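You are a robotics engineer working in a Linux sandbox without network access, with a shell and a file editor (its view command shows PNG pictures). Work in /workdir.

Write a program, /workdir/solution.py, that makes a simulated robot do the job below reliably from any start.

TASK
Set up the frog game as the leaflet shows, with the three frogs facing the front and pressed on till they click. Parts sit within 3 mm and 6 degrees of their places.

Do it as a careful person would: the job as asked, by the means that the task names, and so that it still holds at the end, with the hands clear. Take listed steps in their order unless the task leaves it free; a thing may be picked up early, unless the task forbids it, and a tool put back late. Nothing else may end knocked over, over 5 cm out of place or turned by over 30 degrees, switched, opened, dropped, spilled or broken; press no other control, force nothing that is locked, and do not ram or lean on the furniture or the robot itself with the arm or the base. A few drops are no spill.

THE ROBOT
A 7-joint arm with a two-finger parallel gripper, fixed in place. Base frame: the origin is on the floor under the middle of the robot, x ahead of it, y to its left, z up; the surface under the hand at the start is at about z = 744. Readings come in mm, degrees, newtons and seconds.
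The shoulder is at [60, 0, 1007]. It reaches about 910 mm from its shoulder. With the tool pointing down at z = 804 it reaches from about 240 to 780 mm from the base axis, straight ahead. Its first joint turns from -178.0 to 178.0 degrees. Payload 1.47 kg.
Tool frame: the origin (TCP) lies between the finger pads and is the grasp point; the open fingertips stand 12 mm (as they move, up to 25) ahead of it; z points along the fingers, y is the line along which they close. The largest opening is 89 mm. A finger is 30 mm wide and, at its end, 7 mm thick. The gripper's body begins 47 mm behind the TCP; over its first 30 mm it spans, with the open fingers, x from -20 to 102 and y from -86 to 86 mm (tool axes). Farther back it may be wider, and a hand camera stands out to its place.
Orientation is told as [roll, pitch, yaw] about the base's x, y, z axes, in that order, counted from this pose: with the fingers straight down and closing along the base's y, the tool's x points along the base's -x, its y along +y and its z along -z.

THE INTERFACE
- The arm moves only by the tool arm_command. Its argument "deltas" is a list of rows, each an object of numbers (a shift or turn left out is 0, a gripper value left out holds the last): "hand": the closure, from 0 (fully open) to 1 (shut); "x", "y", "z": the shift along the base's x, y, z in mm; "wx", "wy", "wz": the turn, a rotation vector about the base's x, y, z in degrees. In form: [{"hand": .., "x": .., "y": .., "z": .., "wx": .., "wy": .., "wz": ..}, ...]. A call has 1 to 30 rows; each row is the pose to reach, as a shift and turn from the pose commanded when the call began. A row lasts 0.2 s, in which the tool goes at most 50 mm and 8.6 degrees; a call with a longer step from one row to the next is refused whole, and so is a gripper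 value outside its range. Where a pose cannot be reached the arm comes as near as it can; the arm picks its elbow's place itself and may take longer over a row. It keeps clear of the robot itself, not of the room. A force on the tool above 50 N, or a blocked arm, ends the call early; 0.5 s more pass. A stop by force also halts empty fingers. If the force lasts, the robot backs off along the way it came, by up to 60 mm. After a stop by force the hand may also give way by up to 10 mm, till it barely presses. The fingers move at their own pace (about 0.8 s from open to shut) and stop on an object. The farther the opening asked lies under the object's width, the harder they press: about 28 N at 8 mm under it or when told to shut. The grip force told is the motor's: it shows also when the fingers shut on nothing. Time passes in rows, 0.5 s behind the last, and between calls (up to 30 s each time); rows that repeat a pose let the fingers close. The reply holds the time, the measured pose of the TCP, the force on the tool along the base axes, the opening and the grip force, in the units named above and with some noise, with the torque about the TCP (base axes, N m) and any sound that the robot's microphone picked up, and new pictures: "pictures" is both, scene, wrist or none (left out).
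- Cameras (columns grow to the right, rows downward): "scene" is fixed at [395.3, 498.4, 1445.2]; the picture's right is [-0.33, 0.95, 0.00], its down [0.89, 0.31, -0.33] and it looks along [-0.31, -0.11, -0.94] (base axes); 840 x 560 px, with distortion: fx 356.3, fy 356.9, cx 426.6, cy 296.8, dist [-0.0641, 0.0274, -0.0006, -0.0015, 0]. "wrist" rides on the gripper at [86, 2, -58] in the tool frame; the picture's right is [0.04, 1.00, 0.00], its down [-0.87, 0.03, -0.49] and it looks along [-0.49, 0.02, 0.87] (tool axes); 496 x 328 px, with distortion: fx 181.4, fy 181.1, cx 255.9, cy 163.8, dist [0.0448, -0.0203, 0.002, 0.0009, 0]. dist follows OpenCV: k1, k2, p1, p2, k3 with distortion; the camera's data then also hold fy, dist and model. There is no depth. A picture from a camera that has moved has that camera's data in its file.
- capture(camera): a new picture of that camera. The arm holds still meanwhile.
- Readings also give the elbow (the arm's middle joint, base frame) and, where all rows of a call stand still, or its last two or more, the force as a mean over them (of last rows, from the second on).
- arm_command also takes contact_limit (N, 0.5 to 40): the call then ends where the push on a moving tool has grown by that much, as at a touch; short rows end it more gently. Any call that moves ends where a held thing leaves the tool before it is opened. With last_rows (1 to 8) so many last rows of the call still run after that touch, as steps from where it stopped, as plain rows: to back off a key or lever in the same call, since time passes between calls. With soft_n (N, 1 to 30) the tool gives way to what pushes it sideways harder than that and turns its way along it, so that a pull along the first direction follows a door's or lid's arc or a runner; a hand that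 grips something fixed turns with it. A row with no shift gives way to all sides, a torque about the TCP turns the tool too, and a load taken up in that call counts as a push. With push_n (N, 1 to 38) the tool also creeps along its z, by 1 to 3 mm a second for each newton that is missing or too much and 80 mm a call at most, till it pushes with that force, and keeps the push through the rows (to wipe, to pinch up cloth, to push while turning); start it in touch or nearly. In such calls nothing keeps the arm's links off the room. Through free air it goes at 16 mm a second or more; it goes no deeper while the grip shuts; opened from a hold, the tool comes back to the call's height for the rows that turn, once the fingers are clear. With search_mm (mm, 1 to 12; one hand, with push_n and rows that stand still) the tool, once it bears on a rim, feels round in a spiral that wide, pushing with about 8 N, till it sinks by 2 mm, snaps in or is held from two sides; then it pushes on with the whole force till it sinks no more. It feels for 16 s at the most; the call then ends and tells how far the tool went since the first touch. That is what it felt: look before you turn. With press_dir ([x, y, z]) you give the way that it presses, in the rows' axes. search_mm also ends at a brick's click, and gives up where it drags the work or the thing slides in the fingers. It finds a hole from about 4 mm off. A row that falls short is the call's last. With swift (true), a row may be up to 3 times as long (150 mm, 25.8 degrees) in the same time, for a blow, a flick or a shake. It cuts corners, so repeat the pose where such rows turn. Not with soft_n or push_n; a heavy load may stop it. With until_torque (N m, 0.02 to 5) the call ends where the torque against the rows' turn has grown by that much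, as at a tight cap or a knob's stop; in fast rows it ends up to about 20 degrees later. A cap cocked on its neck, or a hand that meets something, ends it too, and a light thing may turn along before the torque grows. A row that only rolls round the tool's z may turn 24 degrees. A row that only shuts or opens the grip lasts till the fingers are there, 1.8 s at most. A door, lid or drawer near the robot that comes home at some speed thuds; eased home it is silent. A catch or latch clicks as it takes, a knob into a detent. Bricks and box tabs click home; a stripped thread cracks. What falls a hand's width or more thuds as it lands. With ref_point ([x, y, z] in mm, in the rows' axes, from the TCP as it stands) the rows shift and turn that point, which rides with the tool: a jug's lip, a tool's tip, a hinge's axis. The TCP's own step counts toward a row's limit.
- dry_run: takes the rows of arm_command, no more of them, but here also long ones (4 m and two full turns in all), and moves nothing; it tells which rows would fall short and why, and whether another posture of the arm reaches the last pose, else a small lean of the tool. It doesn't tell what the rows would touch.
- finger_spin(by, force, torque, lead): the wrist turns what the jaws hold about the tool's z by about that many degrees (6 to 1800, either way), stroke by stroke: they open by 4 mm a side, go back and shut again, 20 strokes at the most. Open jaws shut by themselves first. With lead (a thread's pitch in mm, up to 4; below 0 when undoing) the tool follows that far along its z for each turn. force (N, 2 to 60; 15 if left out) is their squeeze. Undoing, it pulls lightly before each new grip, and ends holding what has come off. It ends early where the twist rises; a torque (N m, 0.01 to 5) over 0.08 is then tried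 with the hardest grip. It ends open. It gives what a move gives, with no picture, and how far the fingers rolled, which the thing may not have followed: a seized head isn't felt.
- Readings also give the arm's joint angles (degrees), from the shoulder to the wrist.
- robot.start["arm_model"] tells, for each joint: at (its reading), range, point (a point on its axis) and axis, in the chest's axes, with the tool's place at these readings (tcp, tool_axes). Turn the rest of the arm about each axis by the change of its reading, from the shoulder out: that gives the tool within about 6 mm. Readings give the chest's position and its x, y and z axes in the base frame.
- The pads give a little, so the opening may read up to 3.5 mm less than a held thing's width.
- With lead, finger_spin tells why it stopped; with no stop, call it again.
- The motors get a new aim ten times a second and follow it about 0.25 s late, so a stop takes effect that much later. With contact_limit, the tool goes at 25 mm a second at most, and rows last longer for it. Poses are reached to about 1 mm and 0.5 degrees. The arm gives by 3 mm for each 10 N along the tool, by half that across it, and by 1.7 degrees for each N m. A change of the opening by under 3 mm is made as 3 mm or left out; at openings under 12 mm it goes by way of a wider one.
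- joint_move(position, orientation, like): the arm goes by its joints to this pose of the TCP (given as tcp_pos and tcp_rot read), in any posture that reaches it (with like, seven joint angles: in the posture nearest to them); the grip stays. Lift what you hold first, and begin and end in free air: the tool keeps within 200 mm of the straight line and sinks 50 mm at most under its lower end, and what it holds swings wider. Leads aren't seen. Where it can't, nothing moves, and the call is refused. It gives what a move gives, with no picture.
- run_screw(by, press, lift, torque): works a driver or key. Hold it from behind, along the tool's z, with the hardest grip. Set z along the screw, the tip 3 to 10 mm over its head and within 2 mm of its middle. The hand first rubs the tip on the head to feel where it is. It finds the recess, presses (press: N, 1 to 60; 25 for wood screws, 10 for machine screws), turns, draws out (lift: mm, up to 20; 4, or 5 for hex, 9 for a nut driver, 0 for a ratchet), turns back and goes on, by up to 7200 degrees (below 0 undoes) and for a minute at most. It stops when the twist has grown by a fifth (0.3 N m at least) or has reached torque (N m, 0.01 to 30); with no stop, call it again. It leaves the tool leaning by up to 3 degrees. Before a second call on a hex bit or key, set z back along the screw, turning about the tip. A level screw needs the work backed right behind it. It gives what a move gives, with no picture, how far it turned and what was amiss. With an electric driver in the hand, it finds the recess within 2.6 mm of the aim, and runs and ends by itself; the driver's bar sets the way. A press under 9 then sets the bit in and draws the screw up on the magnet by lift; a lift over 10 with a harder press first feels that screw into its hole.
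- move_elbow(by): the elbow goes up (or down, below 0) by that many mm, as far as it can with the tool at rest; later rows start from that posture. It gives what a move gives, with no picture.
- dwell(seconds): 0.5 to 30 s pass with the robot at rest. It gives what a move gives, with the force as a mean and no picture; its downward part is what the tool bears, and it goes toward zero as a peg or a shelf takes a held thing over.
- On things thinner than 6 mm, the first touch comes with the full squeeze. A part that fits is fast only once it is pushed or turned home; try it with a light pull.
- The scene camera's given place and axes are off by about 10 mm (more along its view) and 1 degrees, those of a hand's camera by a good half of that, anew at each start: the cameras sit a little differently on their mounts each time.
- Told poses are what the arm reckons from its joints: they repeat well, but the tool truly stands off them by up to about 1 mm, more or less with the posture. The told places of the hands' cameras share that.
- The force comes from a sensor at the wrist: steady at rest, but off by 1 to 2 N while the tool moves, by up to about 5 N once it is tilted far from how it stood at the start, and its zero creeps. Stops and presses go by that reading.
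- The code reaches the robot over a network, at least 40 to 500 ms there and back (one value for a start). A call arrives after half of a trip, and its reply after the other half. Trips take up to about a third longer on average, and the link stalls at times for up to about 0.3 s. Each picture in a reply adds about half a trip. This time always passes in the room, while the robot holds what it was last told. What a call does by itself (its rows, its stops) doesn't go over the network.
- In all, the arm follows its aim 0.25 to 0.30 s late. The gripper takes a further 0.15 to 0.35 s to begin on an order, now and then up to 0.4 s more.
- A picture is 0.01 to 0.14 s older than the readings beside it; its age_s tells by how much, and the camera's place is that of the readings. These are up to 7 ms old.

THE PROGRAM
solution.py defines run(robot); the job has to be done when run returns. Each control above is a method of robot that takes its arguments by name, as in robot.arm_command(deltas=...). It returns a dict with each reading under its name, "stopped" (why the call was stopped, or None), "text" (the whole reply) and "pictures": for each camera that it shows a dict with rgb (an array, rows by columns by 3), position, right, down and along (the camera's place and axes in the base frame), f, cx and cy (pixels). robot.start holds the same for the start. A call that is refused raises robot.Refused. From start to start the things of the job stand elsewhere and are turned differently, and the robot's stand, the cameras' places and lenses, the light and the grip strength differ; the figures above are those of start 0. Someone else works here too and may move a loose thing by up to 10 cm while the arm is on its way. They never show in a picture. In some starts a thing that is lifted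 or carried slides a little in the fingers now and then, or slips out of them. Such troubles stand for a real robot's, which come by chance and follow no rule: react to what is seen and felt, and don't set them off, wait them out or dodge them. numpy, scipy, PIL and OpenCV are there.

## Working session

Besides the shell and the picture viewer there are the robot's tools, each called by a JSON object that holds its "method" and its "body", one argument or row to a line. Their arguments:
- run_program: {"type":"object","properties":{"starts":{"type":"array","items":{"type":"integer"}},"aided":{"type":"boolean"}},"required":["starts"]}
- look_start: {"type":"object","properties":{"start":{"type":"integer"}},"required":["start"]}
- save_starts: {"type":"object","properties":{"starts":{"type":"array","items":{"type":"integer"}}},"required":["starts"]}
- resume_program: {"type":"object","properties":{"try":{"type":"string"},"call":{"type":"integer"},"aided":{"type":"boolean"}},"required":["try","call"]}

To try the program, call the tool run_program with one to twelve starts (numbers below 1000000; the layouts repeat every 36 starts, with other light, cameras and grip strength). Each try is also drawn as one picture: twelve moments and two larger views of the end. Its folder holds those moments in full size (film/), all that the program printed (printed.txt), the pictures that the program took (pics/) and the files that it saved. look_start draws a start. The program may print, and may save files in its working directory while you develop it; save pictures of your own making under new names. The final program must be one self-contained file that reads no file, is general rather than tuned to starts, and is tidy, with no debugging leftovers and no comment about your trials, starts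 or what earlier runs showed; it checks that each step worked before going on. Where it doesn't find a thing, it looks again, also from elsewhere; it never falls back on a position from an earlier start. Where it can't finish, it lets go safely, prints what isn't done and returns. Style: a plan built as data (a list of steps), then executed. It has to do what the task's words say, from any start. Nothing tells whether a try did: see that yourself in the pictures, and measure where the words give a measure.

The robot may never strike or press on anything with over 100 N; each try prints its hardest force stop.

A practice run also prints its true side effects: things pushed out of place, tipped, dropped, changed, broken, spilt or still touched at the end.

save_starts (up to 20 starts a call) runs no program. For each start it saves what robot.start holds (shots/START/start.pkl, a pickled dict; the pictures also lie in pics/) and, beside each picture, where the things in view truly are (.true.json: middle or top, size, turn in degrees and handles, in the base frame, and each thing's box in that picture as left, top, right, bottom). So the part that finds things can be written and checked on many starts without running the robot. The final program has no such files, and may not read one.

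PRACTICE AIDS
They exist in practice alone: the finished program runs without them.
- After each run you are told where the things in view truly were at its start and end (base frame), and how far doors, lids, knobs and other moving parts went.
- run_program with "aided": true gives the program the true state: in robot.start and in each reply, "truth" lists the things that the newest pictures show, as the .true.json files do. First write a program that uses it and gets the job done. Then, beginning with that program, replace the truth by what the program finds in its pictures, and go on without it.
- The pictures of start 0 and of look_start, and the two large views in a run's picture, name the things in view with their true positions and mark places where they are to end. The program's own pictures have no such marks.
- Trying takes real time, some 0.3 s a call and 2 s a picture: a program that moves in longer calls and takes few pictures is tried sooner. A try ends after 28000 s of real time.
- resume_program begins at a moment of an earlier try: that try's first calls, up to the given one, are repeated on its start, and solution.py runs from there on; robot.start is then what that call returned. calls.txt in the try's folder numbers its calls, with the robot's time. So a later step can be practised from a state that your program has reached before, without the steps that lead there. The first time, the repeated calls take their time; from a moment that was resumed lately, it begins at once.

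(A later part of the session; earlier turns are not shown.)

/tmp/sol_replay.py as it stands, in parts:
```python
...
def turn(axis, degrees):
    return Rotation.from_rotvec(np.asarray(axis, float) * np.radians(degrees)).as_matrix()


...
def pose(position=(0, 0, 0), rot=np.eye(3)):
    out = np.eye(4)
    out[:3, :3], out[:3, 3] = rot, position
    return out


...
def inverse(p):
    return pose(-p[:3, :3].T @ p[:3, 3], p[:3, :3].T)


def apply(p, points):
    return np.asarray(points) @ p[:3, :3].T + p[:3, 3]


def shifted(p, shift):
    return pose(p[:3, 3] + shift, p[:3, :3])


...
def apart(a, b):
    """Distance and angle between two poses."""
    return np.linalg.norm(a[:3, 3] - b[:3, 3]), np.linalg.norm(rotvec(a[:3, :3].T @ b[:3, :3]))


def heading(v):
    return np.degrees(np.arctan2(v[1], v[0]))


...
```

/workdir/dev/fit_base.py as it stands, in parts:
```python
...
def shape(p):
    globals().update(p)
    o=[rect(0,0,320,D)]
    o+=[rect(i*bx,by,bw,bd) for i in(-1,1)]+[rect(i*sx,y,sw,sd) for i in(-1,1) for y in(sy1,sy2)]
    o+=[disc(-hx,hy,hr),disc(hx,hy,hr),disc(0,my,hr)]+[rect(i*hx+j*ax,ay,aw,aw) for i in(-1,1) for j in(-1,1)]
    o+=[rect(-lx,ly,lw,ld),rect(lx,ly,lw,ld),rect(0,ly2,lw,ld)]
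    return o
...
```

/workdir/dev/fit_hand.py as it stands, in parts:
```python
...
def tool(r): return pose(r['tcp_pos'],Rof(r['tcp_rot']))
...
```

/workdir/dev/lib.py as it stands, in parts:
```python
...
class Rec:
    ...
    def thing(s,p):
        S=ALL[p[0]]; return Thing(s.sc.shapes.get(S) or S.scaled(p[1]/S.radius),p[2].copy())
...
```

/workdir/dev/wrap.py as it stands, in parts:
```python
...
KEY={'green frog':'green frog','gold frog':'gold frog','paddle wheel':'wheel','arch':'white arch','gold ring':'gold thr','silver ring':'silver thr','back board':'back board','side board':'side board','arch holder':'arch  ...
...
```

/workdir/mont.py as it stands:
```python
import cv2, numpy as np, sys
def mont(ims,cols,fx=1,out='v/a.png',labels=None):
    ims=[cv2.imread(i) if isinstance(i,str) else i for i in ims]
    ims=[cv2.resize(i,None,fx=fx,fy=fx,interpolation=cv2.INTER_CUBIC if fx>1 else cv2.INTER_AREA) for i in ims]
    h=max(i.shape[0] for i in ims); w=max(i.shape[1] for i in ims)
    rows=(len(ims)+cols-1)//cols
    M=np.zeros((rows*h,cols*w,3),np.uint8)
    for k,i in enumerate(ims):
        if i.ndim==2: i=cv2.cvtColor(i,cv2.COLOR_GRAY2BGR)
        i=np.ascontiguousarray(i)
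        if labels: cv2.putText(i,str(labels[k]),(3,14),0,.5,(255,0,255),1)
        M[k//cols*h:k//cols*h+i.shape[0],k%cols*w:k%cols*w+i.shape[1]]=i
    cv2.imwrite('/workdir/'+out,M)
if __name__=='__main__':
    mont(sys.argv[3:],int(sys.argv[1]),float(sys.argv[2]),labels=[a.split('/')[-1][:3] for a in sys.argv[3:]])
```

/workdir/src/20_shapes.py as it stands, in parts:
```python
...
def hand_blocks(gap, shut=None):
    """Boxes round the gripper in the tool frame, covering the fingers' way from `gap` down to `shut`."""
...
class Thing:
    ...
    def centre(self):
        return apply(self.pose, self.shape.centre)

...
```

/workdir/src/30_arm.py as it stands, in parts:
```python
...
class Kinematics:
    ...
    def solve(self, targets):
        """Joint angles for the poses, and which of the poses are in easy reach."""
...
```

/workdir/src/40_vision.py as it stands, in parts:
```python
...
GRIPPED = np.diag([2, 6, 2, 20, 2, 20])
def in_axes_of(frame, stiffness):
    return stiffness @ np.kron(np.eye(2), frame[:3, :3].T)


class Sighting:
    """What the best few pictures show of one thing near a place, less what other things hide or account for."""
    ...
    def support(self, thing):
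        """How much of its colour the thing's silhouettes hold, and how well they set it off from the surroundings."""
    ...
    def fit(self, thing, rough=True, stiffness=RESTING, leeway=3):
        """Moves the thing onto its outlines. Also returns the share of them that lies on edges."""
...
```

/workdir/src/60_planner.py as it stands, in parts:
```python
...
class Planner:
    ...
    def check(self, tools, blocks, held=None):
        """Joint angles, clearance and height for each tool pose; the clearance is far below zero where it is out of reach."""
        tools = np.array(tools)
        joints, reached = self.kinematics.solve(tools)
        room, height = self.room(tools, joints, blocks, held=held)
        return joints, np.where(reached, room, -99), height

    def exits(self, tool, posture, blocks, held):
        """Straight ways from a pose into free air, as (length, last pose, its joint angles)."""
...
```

```bash
cd /workdir && cat src/70_game.py src/80_plan.py src/90_run.py; cat build.sh
```

```text
# ---------------------------------------------------------------- looking and handling

class Game:
    """The robot at work on the game."""

    def __init__(self, robot):
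        self.robot, self.arm, self.planner = robot, Arm(robot), Planner(robot.start)
        self.mount = np.eye(4)  # how the hand camera sits against its told pose
        self.scene = None
        self.part = None        # the part that was picked up last
        self.held = None        # how it sits in the tool frame, while it is in the fingers
        self.origin = None      # the transfer with which it was picked up
        self.surveys = 0

    def look(self):
        view = View(self.robot.capture(camera="wrist")["pictures"]["wrist"], self.arm.pose, self.arm.gap, self.mount)
        if self.scene:
            self.scene.study(view)
        return view

    def go(self, target, gap=None):
        """Travels to a pose; near other things it feels its way."""
        gaps = self.arm.gap, gap or self.arm.gap
        way = self.planner.route(self.arm.aim, self.arm.joints, target, hand_blocks(max(gaps), min(gaps)), self.held)
        self.arm.move(way, gap=gap)
        if apart(way[-1], target)[0] > 1:
            self.arm.move([target], contact_limit=7)

    def tour(self, stations):
        """Pictures from those of the camera's (azimuth, distance, height, tilt) stations that can be reached."""
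        for azimuth, distance, height, tilt in stations:
            eye = self.planner.kinematics.shoulder * (1, 1, 0) + turn(Z, azimuth) @ (distance, 0, ROUGH_TABLE + height)
            with suppress(NoWay):
                self.go(self.planner.camera_pose(eye, azimuth, 0, tilt), OPEN)
                yield self.look()

    def inspect(self, thing, count, earlier=()):
        """Makes up a number of close pictures of a thing from different sides."""
        views = list(earlier)
        while len(views) < count:
            self.go(self.planner.vantage(thing, self.arm.joints, views, hand_blocks(self.arm.gap)))
            views.append(self.look())
        return views

    def get_bearings(self):
        """Finds the base, calibrates the camera on it and surveys the table."""
        shoulder, overview = self.planner.kinematics.shoulder, []
        azimuths = sorted(range(-95, 130, 35), key=lambda azimuth: abs(azimuth - heading(self.arm.pose[:3, 3] - shoulder)))
        for view in self.tour((azimuth, distance, 400, tilt) for distance, tilt in ((500, 20), (560, 30)) for azimuth in azimuths):
            overview.append(view)
            views = [view]
            base, scale, mount, agreement = calibrate(views, find_base(view, ROUGH_TABLE + DECK), 0.96, np.eye(4))
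            for roll, tilt, distance in ((0, 30, 260), (65, 10, 230), (140, 30, 240), (0, 0, 220), (-65, 40, 250), (-140, 10, 230)):
                if agreement < 0.55:
                    break
                tool = self.planner.camera_pose(base[:3, 3], heading(base[:3, 3] - shoulder), roll, tilt)
                with suppress(NoWay):
                    self.go(tool @ pose(-distance * GAZE))
                    views.append(self.look())
                    base, scale, mount, agreement = calibrate(views, base, scale, mount)
            if agreement > 0.55 and len(views) > 3:
                self.mount, views = mount, overview[:-1] + views
                for earlier in views:
                    earlier.camera = earlier.told @ mount
                views += self.circuit(base)
                self.planner.scene = self.scene = Scene(base, scale, views)
                self.planner.floor = self.scene.table
                return self.scene.take_stock(views)
        raise Trouble("the game's base is not to be seen")

    def circuit(self, base):
        """Pictures of the table around the base, from other stations each time."""
        middle, rise = heading(base[:3, 3] - self.planner.kinematics.shoulder) + 11 * np.sin(2 * self.surveys), 25 * (self.surveys % 3)
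        self.surveys += 1
        return list(self.tour([(middle + side, 490, 290 + rise, 5) for side in (35, 10, -15, -40, -65)]
                              + [(middle + side, 660, 300 + rise, 22) for side in (-58, -38, -18, 5, 35)]))

    def survey(self):
        views = self.circuit(self.scene.base.pose) + self.inspect(self.scene.base, 3)
        self.scene.track_base(views)
        self.scene.take_stock(views)

    def locate(self, thing, views=(), credit=0):
        """Looks closely at a loose part from two sides, and follows it if it has moved. `credit` speaks for its known pose."""
        for _ in range(3):
            expected = thing.centre
            views = self.inspect(thing, 2, views)
            if self.scene.ground(expected) > self.scene.table:
                self.scene.track_base(views)
            self.scene.follow_up(thing, views, credit)
            if np.linalg.norm(thing.centre - expected) < 40:
                return
            views, credit = (), 0

    def pick(self, thing, transfer):
        """Takes a last look, grips the part and lifts it clear."""
        grip, name = transfer.grip, thing.shape.name
        tool = transfer.source @ grip.pose
        self.go(tool @ pose(-45 * Z), grip.gap)
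        seen, rating = self.scene.refit(thing, [self.look()])
        if rating < 0.2 or np.linalg.norm(seen.centre - thing.centre) > 3.5:
            raise Trouble(f"the {name} has moved")
        self.arm.move([tool], within=(0.9, 0.6), contact_limit=4)
        self.arm.set_gap(grip.width - 12)
        gap = self.arm.gap
        if abs(gap - grip.width) > 4.5:
            self.release(grip.gap)
            raise Trouble(f"the fingers did not get hold of the {name}")
        self.scene.things.remove(thing)
        self.part, self.held, self.origin = thing, Thing(thing.shape, inverse(grip.pose)), transfer
        self.arm.move([shifted(tool, (thing.shape.raised + 20) * Z)], contact_limit=9)
        if abs(self.arm.gap - gap) > 3:
            raise Trouble(f"the {name} has slid in the fingers")

    def check_hold(self, view):
        """Sees how the part sits in the fingers by now. Tells whether that is clear."""
        shape, tool, pads = self.held.shape, view.tool, pose(15 * Z)
        part = Thing(shape, tool @ self.held.pose)
        sighting = Sighting(shape, part.centre, [view], self.scene.things)
        options = dict(rough=False, stiffness=in_axes_of(tool, GRIPPED), leeway=6)
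        fits = [sighting.fit(part, **options)]
        if fits[0][1] < 0.65:
            poses = (shifted(tool @ pads @ pose(rot=turn(Y, angle)) @ inverse(pads) @ self.held.pose, -sag * Z)
                     for sag in (0, 7, 14, 21) for angle in (-32, -16, 0, 16, 32))
            fits += [sighting.fit(Thing(shape, where), **options) for where in poses]
        seen, agreement = max(fits, key=lambda fit: fit[1] - sum(apart(fit[0].pose, part.pose)) / 250)
        if agreement > 0.5 and (np.linalg.norm(seen.centre - part.centre) > 2 or apart(seen.pose, part.pose)[1] > 1 + 50 / shape.radius):
            self.held.pose = inverse(tool) @ seen.pose
        return agreement > 0.5

    def feel_hold(self, place):
        """Stands the held part on its tabs beside the slots, to feel how far it hangs from the fingers."""
        arm = self.arm
        stands = [place @ pose((0, aside, TAB * self.scene.scale)) for aside in (-7, 7)]
        stand = stands[self.planner.check([where @ inverse(self.held.pose) for where in stands], hand_blocks(arm.gap))[1].argmax()]
        tool = stand @ inverse(self.held.pose)
        arm.move([shifted(tool, 20 * Z)], contact_limit=5)
        if not arm.follow([shifted(tool, -10 * Z)], pace=3, contact_limit=4):
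            raise Trouble(f"the {self.held.shape.name} does not touch down")
        tool = shifted(tool, (arm.pose - tool)[2, 3] * Z)
        self.held.pose = inverse(tool) @ stand
        arm.move([shifted(tool, 5 * Z)])

    def put(self, place, travel=None):
        """Lowers the held part into a place, feeling for the opening if need be, and lets go."""
        arm, shape = self.arm, self.held.shape
        tabbed = bool(shape.holder) and place[2, 2] > 0.9
        travel = travel or TAB * tabbed
        for _ in range(4):
            hover = shifted(place @ inverse(self.held.pose), (travel + 30) * Z)
            self.go(hover)
            view = self.look()
            if not self.check_hold(view) and travel and not tabbed:
                raise Trouble(f"the {shape.name} has shifted in the fingers")
            if self.scene.ground(place[:3, 3]) > self.scene.table:
                place = self.scene.track_base([view], Thing(shape, view.tool @ self.held.pose)) @ place
            if np.any(np.greater(apart(hover, shifted(place @ inverse(self.held.pose), (travel + 30) * Z)), (8, 6))):
                continue
            if tabbed:
                self.feel_hold(place)
            tool = place @ inverse(self.held.pose)
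            if travel:
                arm.move([shifted(tool, (travel + 5) * Z)], within=(0.6, 0.4), contact_limit=5)
            arm.follow([shifted(tool, -4 * Z)], pace=2.5, contact_limit=3.5)
            if travel and (arm.pose - tool)[2, 3] > SLACK:
                arm.follow([arm.aim], rest=2, push_n=8, search_mm=6, press_dir=[0, 0, -1])
            if not travel or (arm.pose - tool)[2, 3] < SLACK:
                return self.let_go(place)
            arm.follow([shifted(tool, ((arm.pose - tool)[2, 3] + 1) * Z)], pace=4)
            arm.move([shifted(tool, (travel + 20) * Z)], contact_limit=9)
        raise Trouble(f"the {shape.name} does not go in")

    def let_go(self, place):
        self.part.pose, self.held = place, None
        self.scene.things.append(self.part)
        self.release(self.origin.grip.gap)

    def release(self, gap):
        self.arm.set_gap(gap)
        self.arm.follow([self.arm.aim @ pose(-45 * Z)], pace=12)

    def reach_for(self, thing, choices):
        """Brings the open fingers round a part that is in its place, with the handiest of some grips, and returns that."""
        costs = self.planner.costs(thing, [thing.pose], choices)[0] + [grip.cost for grip in choices]
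        if np.isinf(costs.min()):
            raise Trouble(f"the fingers can't get at the {thing.shape.name}")
        grip = choices[costs.argmin()]
        tool = thing.pose @ grip.pose
        self.go(tool @ pose(-45 * Z), grip.gap)
        self.arm.follow([tool], contact_limit=4)
        if apart(self.arm.pose, tool)[0] > SLACK:
            raise Trouble(f"the fingers don't go over the {thing.shape.name}")
        return grip

    def press(self, frog):
        """Holds a frog by its body, with the fingertips on its hind legs, and bears down till it clicks."""
        arm, shape = self.arm, frog.shape
        if arm.clicked_at(frog.centre):
            return
        width = 0.65 * shape.faces[0].width
        tcp = (0, 2, shape.saddle + 2 + fingertip(width))
        grip = self.reach_for(frog, [Grip(pose(tcp, turn(Z, yaw) @ DOWN), width, width + 14, 0) for yaw in (90, -90)])
        arm.set_gap(0)
        tool, unloaded = frog.pose @ grip.pose, arm.force[2]
        for _ in range(18):
            if arm.clicked_at(frog.centre) or arm.force[2] - unloaded > 38:
                break
            if arm.follow([shifted(arm.aim, arm.force * (0.6, 0.6, 0) - 3 * Z)], rest=2):
                break
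        arm.follow([shifted(tool, (arm.pose - tool)[2, 3] * Z)], pace=8)
        self.release(grip.gap)
        if not arm.clicked_at(frog.centre):
            raise Trouble(f"the {shape.name} did not click")

    def level(self, wheel):
        """Where the wheel has turned on its axle, the fingers close on its vanes to set them as the leaflet shows."""
        shape, deck = wheel.shape, (Z, (wheel.centre - self.scene.base.centre)[2])
        for _ in range(4):
            seen, _ = self.scene.refit(wheel, self.inspect(wheel, 2, [self.look()]))
            if abs(wrap(4 * rotvec((inverse(wheel.pose) @ seen.pose)[:3, :3])[0])) / 4 < 3.5:
                return
            grip = self.reach_for(wheel, grips(replace(shape, faces=shape.faces[:1]), [deck]))
            self.arm.set_gap(grip.width - 3)
            self.release(grip.gap)

    def make_room(self, thing):
        """Sets one of a part's nearest loose neighbours aside."""
        distances = {other: np.linalg.norm(other.centre - thing.centre) for other in self.scene.loose(*self.scene.shapes.values())}
        for other in sorted(distances, key=distances.get)[1:]:
            if distances[other] < 110 and not other.shape.holder:
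                self.locate(other)
                goals = [pose(spot, turn(Z, yaw)) @ next(other.shape.resting()) for spot in self.planner.free_spots(other, 1) for yaw in range(0, 360, 60)]
                transfer = min((self.planner.transfer(other, goal, False) for goal in goals), default=None)
                if transfer and np.isfinite(transfer.cost):
                    self.pick(other, transfer)
                    return self.put(transfer.destination)
        raise Trouble(f"the fingers can't get at the {thing.shape.name}")

    def bring(self, step):
        """Takes the handiest of the step's parts to its place, setting it down for a new grip where needed."""
        shape = self.scene.shapes[step.shape]
        if shape in self.scene.missing():
            self.survey()
        if self.scene.claim(step):
            return
        if not self.scene.loose(shape):
            raise Trouble(f"no {shape.name} is to be seen")
        thing = min(self.scene.loose(shape), key=lambda candidate: self.planner.transfer(candidate, self.scene.goal(step), False))
        self.locate(thing)
        for _ in range(5):
            transfer = self.planner.transfer(thing, self.scene.goal(step))
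            if np.isinf(transfer.cost):
                self.make_room(thing)
                self.locate(thing)
                continue
            self.pick(thing, transfer)
            self.put(transfer.destination, step.travel * transfer.final)
            self.locate(thing, [self.look()], credit=0.15 * transfer.final)
            if self.scene.claim(step):
                return
        raise Trouble(f"the {shape.name} does not come to sit in its place")

    def perform(self, step):
        if not self.scene.claim(step):
            self.bring(step)
        if step.finish:
            step.finish(self, self.scene.placed[step])

    def recover(self, trouble):
        """Frees the hand after a mishap: a part goes back where it came from, and one that has slipped out is followed up."""
        arm = self.arm
        if not self.held:
            return arm.follow([arm.aim @ pose(-40 * Z)], contact_limit=10)
        if not isinstance(trouble, Dropped):
            with suppress(Dropped):
                return self.put_back()
        centre = apply(arm.pose, self.held.centre)
        self.let_go(shifted(arm.pose @ self.held.pose, (self.scene.ground(centre) + 15 - centre[2]) * Z))
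        self.locate(self.part, credit=-1)

    def put_back(self):
        """Returns the held part to where it came from or, failing that, sets it down right below."""
        try:
            self.put(self.origin.source)
        except Dropped:
            raise
        except Trouble:
            self.arm.follow([shifted(self.arm.aim, (self.scene.table - self.arm.aim[2, 3]) * Z)], contact_limit=4)
            self.let_go(self.arm.pose @ self.held.pose)

    def review(self):
        """Looks over the game from three sides, and closely at doubtful parts. Returns the steps whose parts have left their places."""
        scene, undone = self.scene, []
        views = self.inspect(scene.base, 3)
        scene.track_base(views)
        for step, thing in list(scene.placed.items()):
            covered = hidden(thing.centre + 300 * Z, thing.centre[None], scene.obstacles(thing))[0]
            if not covered and not self.arm.clicked_at(thing.centre) and scene.refit(thing, views)[1] < 0.3:
                del scene.placed[step]
                with suppress(Trouble):
                    self.locate(thing, credit=0.15)
                undone += [] if scene.claim(step) else [step]
        return undone

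    def withdraw(self):
        """Takes the hand high above the table."""
        azimuth = heading(self.arm.pose[:3, 3] - self.planner.kinematics.shoulder)
        next(self.tour((azimuth + side, 480, 400, 10) for side in (0, -25, 25, -50, 50)), None)


# ---------------------------------------------------------------- the plan

@dataclass(eq=False)
class Step:
    stage: int             # its number on the leaflet; within a stage the order is free
    title: str
    shape: Shape
    place: np.ndarray      # on the base
    travel: float          # how far the part slides down into its place
    finish: object = None  # what is done to the part once it is there


PLAN = [
    Step(2, "green frog on the left", SMALL_FROG, pose((*PEGS[0], 0)), 10, Game.press),
    Step(2, "green frog on the right", SMALL_FROG, pose((*PEGS[2], 0)), 10, Game.press),
    Step(2, "gold frog in the middle", LARGE_FROG, pose((*PEGS[1], 0)), 10, Game.press),
    Step(3, "paddle wheel in its cradle", WHEEL, pose((0, -40, 26.5)), 12, Game.level),
    Step(4, "arch on the left", ARCH, pose((-75, -25, 0)), TAB),
    Step(4, "arch on the right", ARCH, pose((75, -25, 0)), TAB),
    Step(5, "lower gold ring on the left post", GOLD_RING, pose((*POSTS[0], 0)), 36),
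    Step(5, "lower silver ring on the right post", SILVER_RING, pose((*POSTS[1], 0)), 36),
    Step(5, "upper gold ring on the left post", GOLD_RING, pose((*POSTS[0], 10)), 26),
    Step(5, "upper silver ring on the right post", SILVER_RING, pose((*POSTS[1], 10)), 26),
    Step(6, "back board", BACK_BOARD, pose((0, 102, 0)), TAB),
    Step(7, "side board on the left", SIDE_BOARD, pose((-146, 10, 0), turn(Z, 90)), TAB),
    Step(7, "side board on the right", SIDE_BOARD, pose((146, 10, 0), turn(Z, 90)), TAB),
]

ATTEMPTS = 4


def attempt(game, step):
    """Tries a step a few times. Tells whether it is done."""
    for _ in range(ATTEMPTS):
        try:
            game.perform(step)
            return True
        except Trouble as trouble:
            print(f"{step.title}: {trouble}")
            with suppress(Trouble):
                game.recover(trouble)
    return False


def execute(game, plan):
    """Works through the steps, coming back to a failed one before the next stage or layer. Returns those that are not done."""
    undone = []
    for _, steps in itertools.groupby(plan, lambda step: (step.stage, step.place[2, 3])):
        failed = [step for step in steps if not attempt(game, step)]
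        undone += [step for step in failed if not attempt(game, step)]
    return undone


def run(robot):
    game, undone = Game(robot), PLAN
    try:
        game.get_bearings()
        undone = execute(game, PLAN)
        undone += execute(game, game.review())
    except Trouble as trouble:
        print(trouble)
    with suppress(Trouble):
        game.withdraw()
    print("Not done: " + ", ".join(step.title for step in undone) if undone else "The game is set up.")
#!/bin/sh
# build.sh [dev]
cd /workdir; cat src/*.py > solution.py
if [ "$1" = dev ]; then { echo "HOOKS=r'''"; cat dev/hooks.py; echo "'''"; cat dev/wrap.py; } >> solution.py; fi
python3 -c "exec(open('solution.py').read())" && wc -l solution.py
```

```bash
cd /workdir && cat dev/hooks.py dev/wrap.py dev/lib.py dev/t_why.py lg.py; ls dev; ls runs | tail -20; nproc
```

```text
MAXT=7; MAXCALLS=750; TR=[]
@hook(Game,'get_bearings')
def _(f,g):
    f(); event('mount',g.scene,mount=g.mount,scale=g.scene.scale); D('base',brief(g.scene.base),'s %.3f'%g.scene.scale,'table %.1f'%g.scene.table,'mount',six(np.eye(4),g.mount))
@hook(Scene,'take_stock')
def _(f,sc,views):
    event('stock',sc,views,placed=[pack(t) for t in sc.placed.values()]); f(views); D('STOCK',len(views),'views; missing',[s.name for s in sc.missing()],*[brief(t) for t in sc.things if t.shape.colour=='pale' and not t.shape.faces])
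@hook(Scene,'hunt')
def _(f,sc,shape,views,*a):
    r=f(shape,views,*a); D('  hunt'+'S'*len(a),' | '.join('%s %.2f %s'%(brief(t),q,terr(t) if len(views)<5 and q>.3 else '') for t,q in r[:1 if a else 2])); return r
@hook(Scene,'refit')
def _(f,sc,thing,views):
    who=traceback.extract_stack()[-3].name
    if who!='take_stock': event(who,sc,views,i=sc.things.index(thing))
    r=f(thing,views); C=pose(thing.shape.centre)
    if who!='take_stock' or r[1]<.3: D('  refit/'+who,thing.shape.name,six(thing.pose@C,r[0].pose@C),'%.2f'%r[1],terr(r[0]))
    return r
@hook(Game,'perform')
def _(f,g,step):
    D('==',step.title)
    try: return f(step)
    except Trouble as e:
        D('TROUBLE',e); TR.append(e)
        if len(TR)>=MAXT: raise Abort()
        raise
@hook(Game,'recover')
def _(f,g,*a):
    try: return f(*a)
    except Trouble as e: D('TROUBLE in recover',e); raise
@hook(Game,'pick')
def _(f,g,thing,tr):
    ln=lambda T:round(np.degrees(np.arccos(min(1,-(T@tr.grip.pose)[2,2]))))
    D('  pick cost %.1f lean %d>%d axis %s final %s width %.1f gap %.1f'%(tr.cost,ln(tr.source),ln(tr.destination),'xyz'[np.abs(tr.grip.pose[:3,1]).argmax()],tr.final,tr.grip.width,tr.grip.gap))
    try: f(thing,tr)
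    finally: D('  held gap',g.arm.gap)
@hook(Sighting,'fit')
def _(f,s,thing,*a,**k):
    r=f(thing,*a,**k)
    who=traceback.extract_stack()[-3].name
    if who in('check_hold','track_base') and not (who=='check_hold' and hasattr(s,'dev')):
        s.dev=1; C=pose(thing.shape.centre); D('  fit/%s'%who,len(s.evidence),six(thing.pose@C,r[0].pose@C),'%.2f'%r[1],terr(thing) if who=='check_hold' else '',terr(r[0]) if who!='check_hold' else '')
    return r
@hook(Game,'let_go')
def _(f,g,place):
    D('  let go: off',six(place,g.arm.pose@g.held.pose),'F',g.arm.force); f(place)
@hook(Game,'feel_hold')
def _(f,g,place):
    h=g.held.pose; f(place); d=(g.arm.pose@(g.held.pose-h))[2,3]
    if abs(d)>1.5: D('  FEEL %.1f'%d)
@hook(Game,'review')
def _(f,g):
    D('== review'); return f()
@hook(Game,'withdraw')
def _(f,g):
    f(); T=[t for k,_,r in _R.log[-25:] if k=='capture' for t in r.get('truth',[])]
    D('wheel tilt',[t['tilt'] for t in T if 'wheel' in t['name']][-1:])
@hook(Game,'reach_for')
def _(f,g,thing,c):
    if thing.shape.spins: D('  LEVEL',[t['tilt'] for t in _R.truth if 'wheel' in t['name']])
    return f(thing,c)
@hook(Game,'look')
def _(f,g):
    if len(_R.log)>MAXCALLS: raise Abort()
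    v=f(); v.n=len(_R.log); _R.log[-1][2].update(tool=g.arm.pose,gap=g.arm.gap); return v
@hook(Game,'check_hold')
def _(f,g,view):
    h=pack(g.held); event('hold',g.scene,[view],held=h); r=f(view)
    if not r or apart(h[2],g.held.pose)[0]>0: D('  HOLD',r,six(h[2],g.held.pose),terr(Thing(g.held.shape,view.tool@g.held.pose)))
    return r
@hook(Planner,'transfer')
def _(f,p,thing,goal,*a):
    if not a: event('transfer',p.scene,i=p.scene.things.index(thing),goal=goal)
    return f(thing,goal,*a)
@hook(Game,'go')
def _(f,g,target,*a):
    try: f(target,*a)
    except NoWay: event('noway',g.scene,target=target,aim=g.arm.aim,joints=g.arm.joints,gap=g.arm.gap,held=g.held and pack(g.held)) if g.scene else 0; D('  NOWAY'); raise
    q=g.planner.kinematics.solve([target])[0][0]
    if np.abs(q-g.arm.joints).max()>55: D('  POSTURE',q.round(),g.arm.joints.round())

# ======== dev wrapper
import pickle,time,traceback,functools
np.set_printoptions(precision=1,suppress=True,linewidth=200)
_F=None; _R=None
def D(*a):
    print('[%d]'%len(_R.log),*a,file=_F,flush=True)
class Abort(Exception): pass
TIMES=Counter()
class Recorder:
    def __init__(s,r): s.r=r; s.start=r.start; s.Refused=r.Refused; s.log=[]; s.truth=[]
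    def __getattr__(s,name):
        def call(**kw):
            t=time.time()
            try: rep=getattr(s.r,name)(**kw); TIMES[name]+=time.time()-t; TIMES['n_'+name]+=1
            except s.Refused as e: s.log.append((name,kw,str(e))); D('REFUSED',name,e); raise
            k=dict(rep); k['pictures']={c:{a:b for a,b in p.items() if a!='rgb'} for c,p in rep.get('pictures',{}).items()}
            s.log.append((name,kw,k))
            if name=='capture': s.truth=rep.get('truth',[])
            if rep.get('stopped') or rep.get('heard') or 'out of reach' in rep['text'] or 'push_n' in kw:
                D('   ','SEARCH' if 'push_n' in kw else kw.get('contact_limit',''),str(rep.get('stopped') or '').split(';')[0].replace('the force on the tool changed by as much as was asked','touch').replace('stopped in ','')[:70],rep.get('heard',''),'OOR' if 'out of reach' in rep['text'] else '',rep.get('the tool went since the first touch',''),'F',rep.get('force'))
            return rep
        return call
KEY={'green frog':'green frog','gold frog':'gold frog','paddle wheel':'wheel','arch':'white arch','gold ring':'gold thr','silver ring':'silver thr','back board':'back board','side board':'side board','arch holder':'arch holder','leaflet':'leaflet','board holder':'board holder','base':'game base'}
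def terr(thing):
    P=apply(thing.pose,thing.shape.points); c=[t for t in _R.truth if KEY[thing.shape.name] in t['name'] and 'centre' in t]
    if not c: return ''
    t=min(c,key=lambda t:np.linalg.norm(t['centre']-thing.centre)); R=turn(Z,t['yaw']); Q=P@R; m=R@(Q.min(0)+Q.max(0))/2
    per=360//len(thing.shape.likenesses); tilt=np.degrees(np.arccos(np.clip(thing.pose[2,2],-1,1)))
    return '<err %s top%.1f y%.1f t%.0f/%d>'%(m[:2]-t['centre'][:2],P[:,2].max()-t['foot_top_z'][1],(heading(thing.pose[:,0])-t['yaw']+per/2)%per-per/2 if tilt<45 and per>20 else 0,tilt,t.get('tilt',0))
def six(a,b):
    d=inverse(a)@b; return np.r_[d[:3,3],rotvec(d[:3,:3])]
def brief(t): return '%s %s yaw%.0f up%s'%(t.shape.name,t.centre.round(),heading(t.pose[:,0]),t.pose[2,:3] if t.pose[2,2]<.98 else '')
def hook(cls,name):
    def deco(f):
        if hasattr(cls,name):
            orig=getattr(cls,name); setattr(cls,name,lambda s,*a,**k:f(functools.partial(orig,s),s,*a,**k))
    return deco
EV=[]
def pack(t): return (t.shape.name,t.shape.radius,t.pose.copy())
def event(kind,sc,views=(),**k): EV.append(dict(kind=kind,n=len(_R.log),views=[v.n for v in views],things=[pack(t) for t in sc.things],**k))
exec(HOOKS)
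_run=run
def run(robot,out='dev.txt',save='rec.pkl'):
    global _F,_R
    _F=open(out,'w'); _R=Recorder(robot); t0=time.time()
    try: _run(_R)
    except Abort: D('ABORT')
    except Exception: D(traceback.format_exc()); raise
    finally:
        D('END real %.0fs cpu %.0fs'%(time.time()-t0,time.process_time()),{k:round(v) for k,v in TIMES.items()})
        if save: pickle.dump(dict(ev=EV,log=_R.log,start={k:v for k,v in robot.start.items() if k!='pictures'}),open(save,'wb'))
import glob,pickle,time,sys
import numpy as np
np.set_printoptions(precision=2,suppress=True,linewidth=190)
from mont import mont
for _f in sorted(glob.glob('/workdir/src/*.py')): exec(compile(open(_f).read(),_f,'exec'))
def logs(only=None):
    for f in sorted(glob.glob('/workdir/runs/01[23]_*/log.pkl')):
        n=int(f.split('start')[1][:3])
        if not only or n in only: yield n,pickle.load(open(f,'rb'))
def draw(view,things,fx=2,crop=None,obst=None,img=None,col=(255,0,255),at=None):
    im=view.rgb[...,::-1] if img is None else img
    im=cv2.resize(np.uint8(np.clip(im,0,255)),None,fx=fx,fy=fx,interpolation=cv2.INTER_CUBIC)
    if im.ndim==2: im=cv2.cvtColor(im,cv2.COLOR_GRAY2BGR)
    for t in things:
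        for u,v in view.project(apply(t.pose,outline(view,t,obst,1.)[0])):
            u,v=int(round((u+.5)*fx-.5)),int(round((v+.5)*fx-.5))
            if 0<=u<im.shape[1] and 0<=v<im.shape[0]: im[v,u]=col
    if crop:
        c=(view.project(things[0].centre if at is None else at).clip(0,np.array(view.rgb.shape[1::-1]))*fx).astype(int); r=int(crop*fx); im=cv2.copyMakeBorder(im,r,r,r,r,0)[c[1]:c[1]+2*r,c[0]:c[0]+2*r]
    return im
def calibrated(only=None):
    C=pickle.load(open('/workdir/dev/cal.pkl','rb'))
    for n,L in logs(only):
        base,s,m=C[n]; vs=[View(l['pic'],l['pose'],l['gap'],m) for l in L['log']]
        for v,l in zip(vs,L['log']): v.tag=l['tag']
        yield n,L,vs,base,s
KEY={'green frog':'green frog','gold frog':'gold frog','paddle wheel':'wheel','arch':'white arch','gold ring':'gold thr','silver ring':'silver thr','back board':'back board','side board':'side board','arch holder':'arch holder','leaflet':'leaflet','board holder':'board holder','base':'game base'}
def err(thing,truth):
    P=apply(thing.pose,thing.shape.points); c=[t for t in truth if KEY[thing.shape.name] in t['name']]
    if not c: return '?'
    t=min(c,key=lambda t:np.linalg.norm(t['centre'][:2]-thing.centre[:2])); R=turn(Z,t['yaw']); Q=P@R; m=R@(Q.min(0)+Q.max(0))/2
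    per=360//len(thing.shape.likenesses); tilt=np.degrees(np.arccos(np.clip(thing.pose[2,2],-1,1)))
    return 'd%.1f y%.0f t%.0f/%d'%(np.linalg.norm(m[:2]-t['centre'][:2]),(heading(thing.pose[:,0])-t['yaw']+per/2)%per-per/2 if tilt<45 and per>20 else 0,tilt,t.get('tilt',0))
from dev.files import *
ALL={s.name:s for s in [st.shape for st in PLAN]+[BASE,LEAFLET,ARCH_HOLDER,BOARD_HOLDER]}
class Rec:
    def __init__(s,name):
        s.d=rundir(name); s.F=files(s.d); R=pickle.load(open(s.d+'/rec.pkl','rb')); s.ev,s.log,s.start=R['ev'],R['log'],R['start']
        m=s.of('mount')[0]; s.mount,s.scale=m['mount'],m['scale']; e=s.of('stock')[0]; s.cache={}; s.sc=None
        s.sc=Scene(e['things'][0][2],s.scale,[s.view(n) for n in e['views']]); s.P=Planner(s.start); s.P.scene=s.sc; s.P.floor=s.sc.table
    def of(s,kind,n=None): return [e for e in s.ev if e['kind']==kind and n in (None,e['n'])]
    def view(s,n):
        if n not in s.cache:
            r=s.log[n-1][2]; v=s.cache[n]=View(dict(r['pictures']['wrist'],rgb=cv2.imread(s.F[n])[...,::-1]),r['tool'],r['gap'],s.mount); v.n=n; v.truth=r.get('truth')
            if s.sc: s.sc.study(v)
        return s.cache[n]
    def thing(s,p):
        S=ALL[p[0]]; return Thing(s.sc.shapes.get(S) or S.scaled(p[1]/S.radius),p[2].copy())
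    def at(s,e):
        s.sc.things=[s.thing(p) for p in e['things']]; s.sc.base=s.sc.things[0]; s.sc.placed={}
        for st in PLAN:
            if e['kind']!='follow_up': s.sc.claim(st)
        return s.sc,[s.view(n) for n in e['views']]
from dev.lib import *
R=Rec(sys.argv[1]); e=R.of('transfer',int(sys.argv[2]))[0]; sc,_=R.at(e); P=R.P; t=sc.things[e['i']]; goal=e['goal']
lying=(t.pose[2,:3],t.pose[2,3]-sc.ground(t.centre))
G=[g for g in grips(t.shape,[lying,(Z,t.shape.raised)]) if g.gap<g.width+8]
for g in G:
    out=[]
    for place in (t.pose,goal):
        tool=place@g.pose; ways=np.array([shifted(tool,s) for s in (0,-22*tool[:3,2],-45*tool[:3,2],20*Z,45*Z)])
        q,ok=P.kinematics.solve(ways); room,h=P.room(ways,q,hand_blocks(g.gap,g.width-2),[t])
        out.append('%s q%s room%.0f h%.0f'%(''.join(map(str,ok*1)),q[0,[3,4,5,6]].round(),room.min(),h.min()))
    print(g.pose[:3,2].round(1),g.pose[0,0].round(1),*out,sep=' | ')
import sys,re,glob,numpy as np
def nums(s): return [float(x) for x in re.findall(r'-?\d+\.?\d*',s)]
def odd(l):
    t=l.split('] ',1)[-1].strip()
    e=re.search(r'<err \[(.*?)\] top(\S+) y(\S+)',l)
    bad=bool(e) and not re.search(r't(9|10)\d/',l) and (np.linalg.norm(nums(e[1]))>3 or (abs(float(e[2]))>3 and 'track_base' not in l) or abs(float(e[3]))>2.5)
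    if t.startswith(('refit/','fit/')):
        q=float(re.search(r'\] (\d\.\d\d)',t)[1]); return bad or q<.4
    if t.startswith('huntS'): return False
    if t.startswith('hunt'): return True
    if t.startswith('pick cost'): return 'final False' in t or nums(t)[0]>6
    if t.startswith('held gap'): return False
    if t.startswith('let go'): v=nums(t); return max(map(abs,v[:3]))>3 or max(map(abs,v[6:]))>4.5
    if t.startswith(('3.5 row','4 row')) and 'touch' in t: return False
    if t.startswith('NOWAY') and int(nums(l)[0])<12: return False
    if t.startswith('SEARCH row 3: it sank'): return False
    if t.startswith('snap'): return nums(t)[-1]>33
    if t.startswith(('base base','POSTURE')): return False
    if t.startswith('STOCK'): return 'missing []' not in t
    return True
for a in sys.argv[1:]:
  r,_,s=a.partition('/')
  for f in sorted(glob.glob('runs/%s_start%s/dev.txt'%(r,s or '*'))):
    print('#####',f.split('/')[1]); head=None; last=None
    for l in open(f):
        l=re.sub(r' +',' ',l.rstrip())
        if '] ==' in l: head=l if l.split('==')[1]!=last else None; continue
        if '] END' in l: l=l[:30]
        if odd(l):
            if head: print(head); last=head.split('==')[1]; head=None
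            print(l[:135])
c0.py
c1.py
cal.pkl
cal2.pkl
ed.py
files.py
fit_base.py
fit_frog.py
fit_hand.py
fit_misc.py
hooks.py
leaf.py
lib.py
replay.py
rests.py
scenes.pkl
t1.py
t_base.py
t_boards.py
t_col.py
t_hunt.py
t_map.py
t_plan.py
t_v.py
t_why.py
wrap.py
014_start138
015_start138
016_start109
016_start138
017_start110
017_start113
017_start122
017_start138
018_start108
018_start109
018_start111
018_start113
018_start114
018_start115
018_start116
018_start119
018_start120
018_start129
018_start135
018_start142
2
```

```bash
cd /workdir && python3 lg.py 018/116 | cut -c1-200 | head -60; cat runs/018_start116/printed.txt | tail -30 | cut -c1-200
```

```text
##### 018_start116
[33] == green frog on the left
[37] pick cost 16.2 lean 1>1 axis z final False width 48.6 gap 62.6
[52] pick cost 11.4 lean 31>60 axis y final False width 39.1 gap 53.1
[95] == green frog on the right
[100] pick cost 17.6 lean 14>14 axis y final False width 39.1 gap 53.1
[115] pick cost 11.4 lean 31>60 axis y final False width 39.1 gap 53.1
[159] == gold frog in the middle
[174] HOLD True [ 0.4 0.7 0.8 16. -0. -0. ] <err [-3.1 -3.7] top-6.3 y0.4 t16/1>
[177] fit/check_hold 1 [ 0.3 -0.1 -0.2 -0.3 0. 0. ] 0.65 <err [-5. -6.3] top-5.2 y-0.5 t0/16>
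[187] fit/check_hold 1 [ 0.3 -1.6 0.6 -0.3 0. -0. ] 0.59 <err [-5.3 -5.9] top-5.2 y0.4 t0/16>
[190] SEARCH [-0.4, 0.4, -1.5] F [3.3, -5.5, 4.5]
[192] 9 row 1: touch F [1.6, 2.4, -4.2]
[192] TROUBLE the hand was held up (stopped in row 1: the force on the tool changed by as much as was asked)
[195] fit/check_hold 1 [ 0.2 -2. 1.9 -0. -0. 0. ] 0.60 <err [-0.6 -7.5] top-7.0 y-0.2 t0/14>
[195] HOLD True [ 0.2 -2. 1.9 -0. -0. 0. ] <err [-0.8 -9.5] top-5.1 y-0.2 t0/14>
[196] let go: off [-0.3 -0.3 7.1 -0.2 0.1 0. ] F [-0.3 0.3 -2.8]
[211] HOLD True [ 0.1 -4. 1.2 -0.4 -0. 0. ] <err [-2.5 -2.5] top1.8 y0.5 t0/0>
[215] let go: off [-1.8 -4.4 3.1 0.3 -0.5 -0. ] F [ 0.5 0.1 -1.7]
[220] hunt gold frog [462. 481. 825.] yaw-43 up 0.39 <err [1.5 0.4] top-1.3 y1.6 t0/0>
[260] == arch on the left
[273] HOLD True [-0.8 -0.6 2.4 0. -0.2 -0. ] <err [0.9 0.7] top1.4 y0.2 t0/0>
[276] FEEL -1.5
[353] == upper gold ring on the left post
[368] SEARCH [-1.8, 1.7, -2.9] F [6.9, -1.8, 3.9]
[368] let go: off [ 1.6 2.2 -3.2 -0.6 0.7 -0.1] F [ 6.9 -1.8 3.9]
[374] == upper silver ring on the right post
[378] pick cost 6.4 lean 30>30 axis y final True width 30.9 gap 44.9
[396] == back board
[407] NOWAY
[407] TROUBLE there is no clear way
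[427] NOWAY
[427] TROUBLE there is no clear way
[448] NOWAY
[448] TROUBLE there is no clear way
[459] SEARCH [-6.2, -11.1, -1.8] F [5.5, 3.0, 6.7]
[459] let go: off [10.6 4.1 -1.7 -0. 0.8 -3.9] F [5.5 3. 6.7]
[466] refit/follow_up back board [ 0.1 2.8 0.1 0. 0.1 -1.7] 0.36 <err [8.9 9.1] top-0.3 y2.2 t0/0>
[466] hunt back board [217. 581. 808.] yaw-143 up 0.29 | back board [264. 553. 738.] yaw-164 up[0. 1. 0.] 0.00
[469] refit/pick back board [ 0.2 -0.8 0. 0. -0. -0.2] 0.33 <err [8.3 9.6] top-0.3 y2.1 t0/0>
[472] NOWAY
[472] TROUBLE there is no clear way
[475] fit/check_hold 1 [ 0.1 0.4 -0.7 -0. -0.3 -0.1] 0.99 <err [9.7 7.7] top-1.0 y-0.5 t0/1>
[487] refit/follow_up back board [ 2.9 1. -0.1 -0.2 -0.4 -0.3] 0.53 <err [8.1 5.5] top-0.4 y-0.0 t0/0>
[490] refit/pick back board [ 0.5 -0.1 0. 0. -0.1 -0.1] 0.89 <err [7.6 5.3] top-0.4 y-0.1 t0/0>
[493] NOWAY
[493] TROUBLE there is no clear way
[496] fit/check_hold 1 [ 0.1 0.7 -0.3 -0.1 -0.2 -0.1] 1.00 <err [7. 5.9] top-0.3 y-0.2 t0/0>
[510] refit/follow_up back board [ 4.7 -0. -0.2 -0. -0.1 -0.5] 0.59 <err [3.3 2.8] top-0.6 y-0.6 t0/0>
[513] refit/pick back board [-0. 0.6 -0. -0. 0. 0.2] 0.87 <err [3.6 2.3] top-0.6 y-0.3 t0/0>
[516] NOWAY
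[516] TROUBLE there is no clear way
[516] ABORT
[516] END real 1577s cpu 87s {
gold frog in the middle: the hand was held up (stopped in row 1: the force on the tool changed by as much as was asked)
back board: there is no clear way
back board: there is no clear way
back board: there is no clear way
back board: there is no clear way
back board: there is no clear way
```

```bash
cd /workdir && cat > dev/t_noway.py <<'E'
from dev.lib import *
R=Rec(sys.argv[1]); e=R.of('noway',int(sys.argv[2]))[0]; sc,_=R.at(e); P=R.P
held=R.thing(e['held']) if e['held'] else None
blocks=hand_blocks(e['gap'])
print('joints now',e['joints'], 'solve',P.kinematics.solve([e['aim']]))
print('target',e['target'][:3,3],e['target'][:3,2],P.kinematics.solve([e['target']]))
print('check',P.check([e['aim'],e['target']],blocks,held)[1:])
q=P.kinematics.solve([e['target']])[0][0]
for nm,t,j in(('start',e['aim'],e['joints']),('end',e['target'],q)):
    ex=P.exits(t,j,blocks,held); print(nm,len(ex))
    for l,p,jj in ex: print('  ',round(l),p[:3,3]-t[:3,3],jj.round())
for t in sc.things: print(t.shape.name,t.centre.round(),round(heading(t.pose[:,0])))
E
python3 -m dev.t_noway 018/116 407
```

```text
joints now [ 35.1  43.1  55.   87.6 -36.7  69.   58.2] solve (array([[75.07, 29.77,  0.  , 89.63, -0.01, 60.63, 36.85]]), array([ True]))
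target [500.21 519.32 941.17] [-0.  0. -1.] (array([[ 49.71,  48.62,   0.  ,  49.75,   0.01,  81.63, -85.65]]), array([ True]))
check (array([14.4 , 18.04]), array([34.35, 87.85]))
start 13
   60 [-0.01  0.04 60.  ] [75. 27.  0. 84. -0. 69. 37.]
   40 [ 0.  0. 40.] [75. 28.  0. 86. -0. 66. 37.]
   98 [-23.18 -86.96  40.  ] [ 75.  10.   0. 111.  -0.  59.  37.]
   100 [ -0.01   0.04 100.  ] [75. 26.  0. 78. -0. 75. 37.]
   90 [ 0.  0. 90.] [75. 26.  0. 80. -0. 74. 37.]
   127 [-23.18 -86.96  90.  ] [ 75.   8.   0. 106.  -0.  67.  37.]
   114 [18.03 67.64 90.  ] [75. 47.  0. 46. -0. 87. 37.]
   150 [ -0.01   0.04 150.  ] [75. 27.  0. 70. -0. 84. 37.]
   150 [  0.   0. 150.] [75. 27.  0. 70. -0. 84. 37.]
   175 [-23.18 -86.96 150.  ] [75.  7.  0. 97. -0. 76. 37.]
   210 [ -0.01   0.04 210.  ] [75. 31.  0. 53. -0. 96. 37.]
   220 [  0.   0. 220.] [75. 32.  0. 49. -0. 99. 37.]
   238 [-23.18 -86.96 220.  ] [75.  8.  0. 84. -0. 88. 37.]
end 2
   0 [0. 0. 0.] [ 50.  49.   0.  50.   0.  82. -86.]
   40 [ 0.  0. 40.] [ 50.  52.   0.  37.   0.  91. -86.]
base [429. 447. 804.] -45
leaflet [631. 620. 772.] -52
board holder [180. 628. 744.] 38
arch holder [607. 109. 744.] 145
side board [154. 681. 783.] 38
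side board [190. 636. 783.] 39
green frog [407. 541. 820.] -45
green frog [523. 426. 820.] -45
gold frog [462. 481. 825.] -45
paddle wheel [401. 419. 830.] -45
arch [358. 482. 830.] -45
arch [464. 377. 830.] -45
gold ring [283. 459. 809.] -45
silver ring [442. 302. 809.] -45
gold ring [283. 459. 819.] -45
silver ring [442. 302. 819.] -45
```

```bash
cd /workdir && cat > dev/t_hold.py <<'E'
from dev.lib import *
def terr(thing,truth):
    P=apply(thing.pose,thing.shape.points); c=[t for t in truth if KEY[thing.shape.name] in t['name'] and 'centre' in t]
    if not c: return np.full(4,np.nan)
    t=min(c,key=lambda t:np.linalg.norm(t['centre']-thing.centre)); R=turn(Z,t['yaw']); Q=P@R; m=R@(Q.min(0)+Q.max(0))/2
    tilt=np.degrees(np.arccos(np.clip(thing.pose[2,2],-1,1)))
    return np.r_[m[:2]-t['centre'][:2],P[:,2].max()-t['foot_top_z'][1],tilt-t.get('tilt',0)]
out=[]
for d in sorted(glob.glob('runs/018_*')):
    R=Rec('018/'+d.split('start')[1])
    for e in R.of('hold'):
        sc,(v,)=R.at(e); held=R.thing(e['held']); shape=held.shape; tool=v.tool; pads=pose(15*Z)
        part=Thing(shape,tool@held.pose); S=Sighting(shape,part.centre,[v],sc.things)
        o=dict(rough=False,stiffness=in_axes_of(tool,GRIPPED))
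        f2=S.fit(part,leeway=2,**o); f6=S.fit(part,leeway=6,**o); alts=[]
        if f2[1]<.65:
            alts=[S.fit(Thing(shape,shifted(tool@pads@pose(rot=turn(Y,a))@inverse(pads)@held.pose,-s*Z)),leeway=6,**o) for s in (0,7,14,21) for a in (-32,-16,0,16,32)]
        pk=lambda f:dict(q=f[1],d=apart(f[0].pose,part.pose),dc=np.linalg.norm(f[0].centre-part.centre),err=terr(f[0],v.truth),sup=S.support(f[0]))
        out.append(dict(run=d[-3:],n=e['n'],name=shape.name,prior=terr(part,v.truth),f2=pk(f2),f6=pk(f6),alts=[pk(f) for f in alts]))
pickle.dump(out,open('dev/hold.pkl','wb'))
E
time python3 -m dev.t_hold; cat > /tmp/h.py <<'E'
import pickle,numpy as np
np.set_printoptions(precision=1,suppress=True,linewidth=190)
O=pickle.load(open('/workdir/dev/hold.pkl','rb')); print(len(O))
for o in O:
    if o['alts']:
        b=max(o['alts'],key=lambda f:f['q']-sum(f['d'])/250)
        print(o['run'],o['n'],o['name'][:10],'prior',o['prior'],'q2 %.2f q6 %.2f'%(o['f2']['q'],o['f6']['q']),'| best %.2f'%b['q'],np.array(b['d']),b['err'])
E
python3 /tmp/h.py
```

```text
200
108 141 green frog prior [  2.9   3.8  -9.6 -21.8] q2 0.14 q6 0.19 | best 0.19 [1.4 0.3] [  3.4   4.5 -10.6 -21.8]
108 206 gold frog prior [-2.   2.4 -0.2  1.3] q2 0.58 q6 0.70 | best 0.70 [1.2 0.3] [-1.5  1.3 -0.3  1.3]
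108 275 gold frog prior [-0.4 -0.4  4.1 -0.8] q2 0.43 q6 0.77 | best 0.77 [2.7 1. ] [ 0.3  0.2  1.4 -0.2]
108 311 paddle whe prior [ 1.   0.3  1.5 -7.7] q2 0.53 q6 0.58 | best 0.58 [0.6 0.5] [ 0.8  0.   1.2 -7.3]
108 463 silver rin prior [0.  0.4 0.2 0.3] q2 0.60 q6 0.57 | best 0.65 [6.  0.2] [ 0.2  0.  -5.8  0.1]
109 166 paddle whe prior [ 1.1 -0.6 -1.  -2.9] q2 0.46 q6 0.70 | best 0.70 [1.1 0.3] [ 1.  -1.2 -1.8 -2.6]
111 161 gold frog prior [-0.9 -1.4  0.6  0.1] q2 0.59 q6 0.51 | best 0.64 [ 1.2 15.9] [-3.7 -4.  -6.1 15.9]
111 163 gold frog prior [ -6.   -5.8  -5.4 -15.7] q2 0.61 q6 0.53 | best 0.53 [1.  0.5] [ -7.   -6.5  -5.7 -15.6]
111 183 gold frog prior [-0.5 -0.5  5.8  0.2] q2 0.38 q6 0.32 | best 0.75 [5.1 0.3] [ 0.3 -0.2  0.7  0.1]
114 183 paddle whe prior [ 1.  -0.5 -0.7  0.1] q2 0.60 q6 0.62 | best 0.62 [1.5 0.9] [ 0.4 -0.2  0.9  1. ]
115 190 gold frog prior [-2.7  0.9 -0.8  1.5] q2 0.48 q6 0.62 | best 0.62 [1.9 0.6] [-1.6  0.9 -2.   1.5]
115 206 gold frog prior [-0.2 -0.2 -1.6 -2.9] q2 0.60 q6 0.73 | best 0.73 [1.2 0.1] [ 0.4 -0.3 -0.5 -2.8]
115 260 paddle whe prior [ 0.1 -0.5  0.7  0.3] q2 0.64 q6 0.68 | best 0.68 [0.8 0.8] [ 0.3 -0.   0.3  0.8]
116 46 green frog prior [ 0.4  1.8 -0.5 -0. ] q2 0.64 q6 0.94 | best 0.94 [1.8 1. ] [ 0.5  0.4 -1.4  0. ]
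116 174 gold frog prior [-0.3 -0.2 -0.  -0.6] q2 0.53 q6 0.50 | best 0.63 [ 1.2 16. ] [-3.1 -3.7 -6.3 14.7]
116 177 gold frog prior [ -5.   -6.3  -5.2 -15.8] q2 0.62 q6 0.65 | best 0.65 [0.4 0.3] [ -4.9  -6.5  -5.3 -15.7]
116 195 gold frog prior [ -0.6  -7.5  -7.  -13.8] q2 0.41 q6 0.60 | best 0.60 [2.8 0. ] [ -0.8  -9.5  -5.1 -13.8]
116 211 gold frog prior [0.1 0.2 0.5 0.3] q2 0.51 q6 0.56 | best 0.56 [4.1 0.4] [-2.5 -2.5  1.8  0.3]
135 193 paddle whe prior [ 0.4 -0.4  0.1  0.2] q2 0.58 q6 0.56 | best 0.56 [0.7 0.6] [ 1.  -0.7  0.4  0.5]
142 200 gold frog prior [ 0.6 -0.1 -0.8  0.2] q2 0.59 q6 0.72 | best 0.72 [1.4 0.3] [ 1.  -0.4  0.3  0.4]
142 231 paddle whe prior [ 0.2 -0.2 -0.2 -0.6] q2 0.57 q6 0.73 | best 0.73 [0.6 0.5] [-0.2 -0.6 -0.2 -0.4]
142 341 gold ring prior [ 0.2 -0.   2.5  0.1] q2 0.33 q6 0.57 | best 0.65 [5.  0.2] [-0.1 -2.  -2.   0.3]
real	1m9.590s
user	1m30.536s
sys	0m1.497s
```

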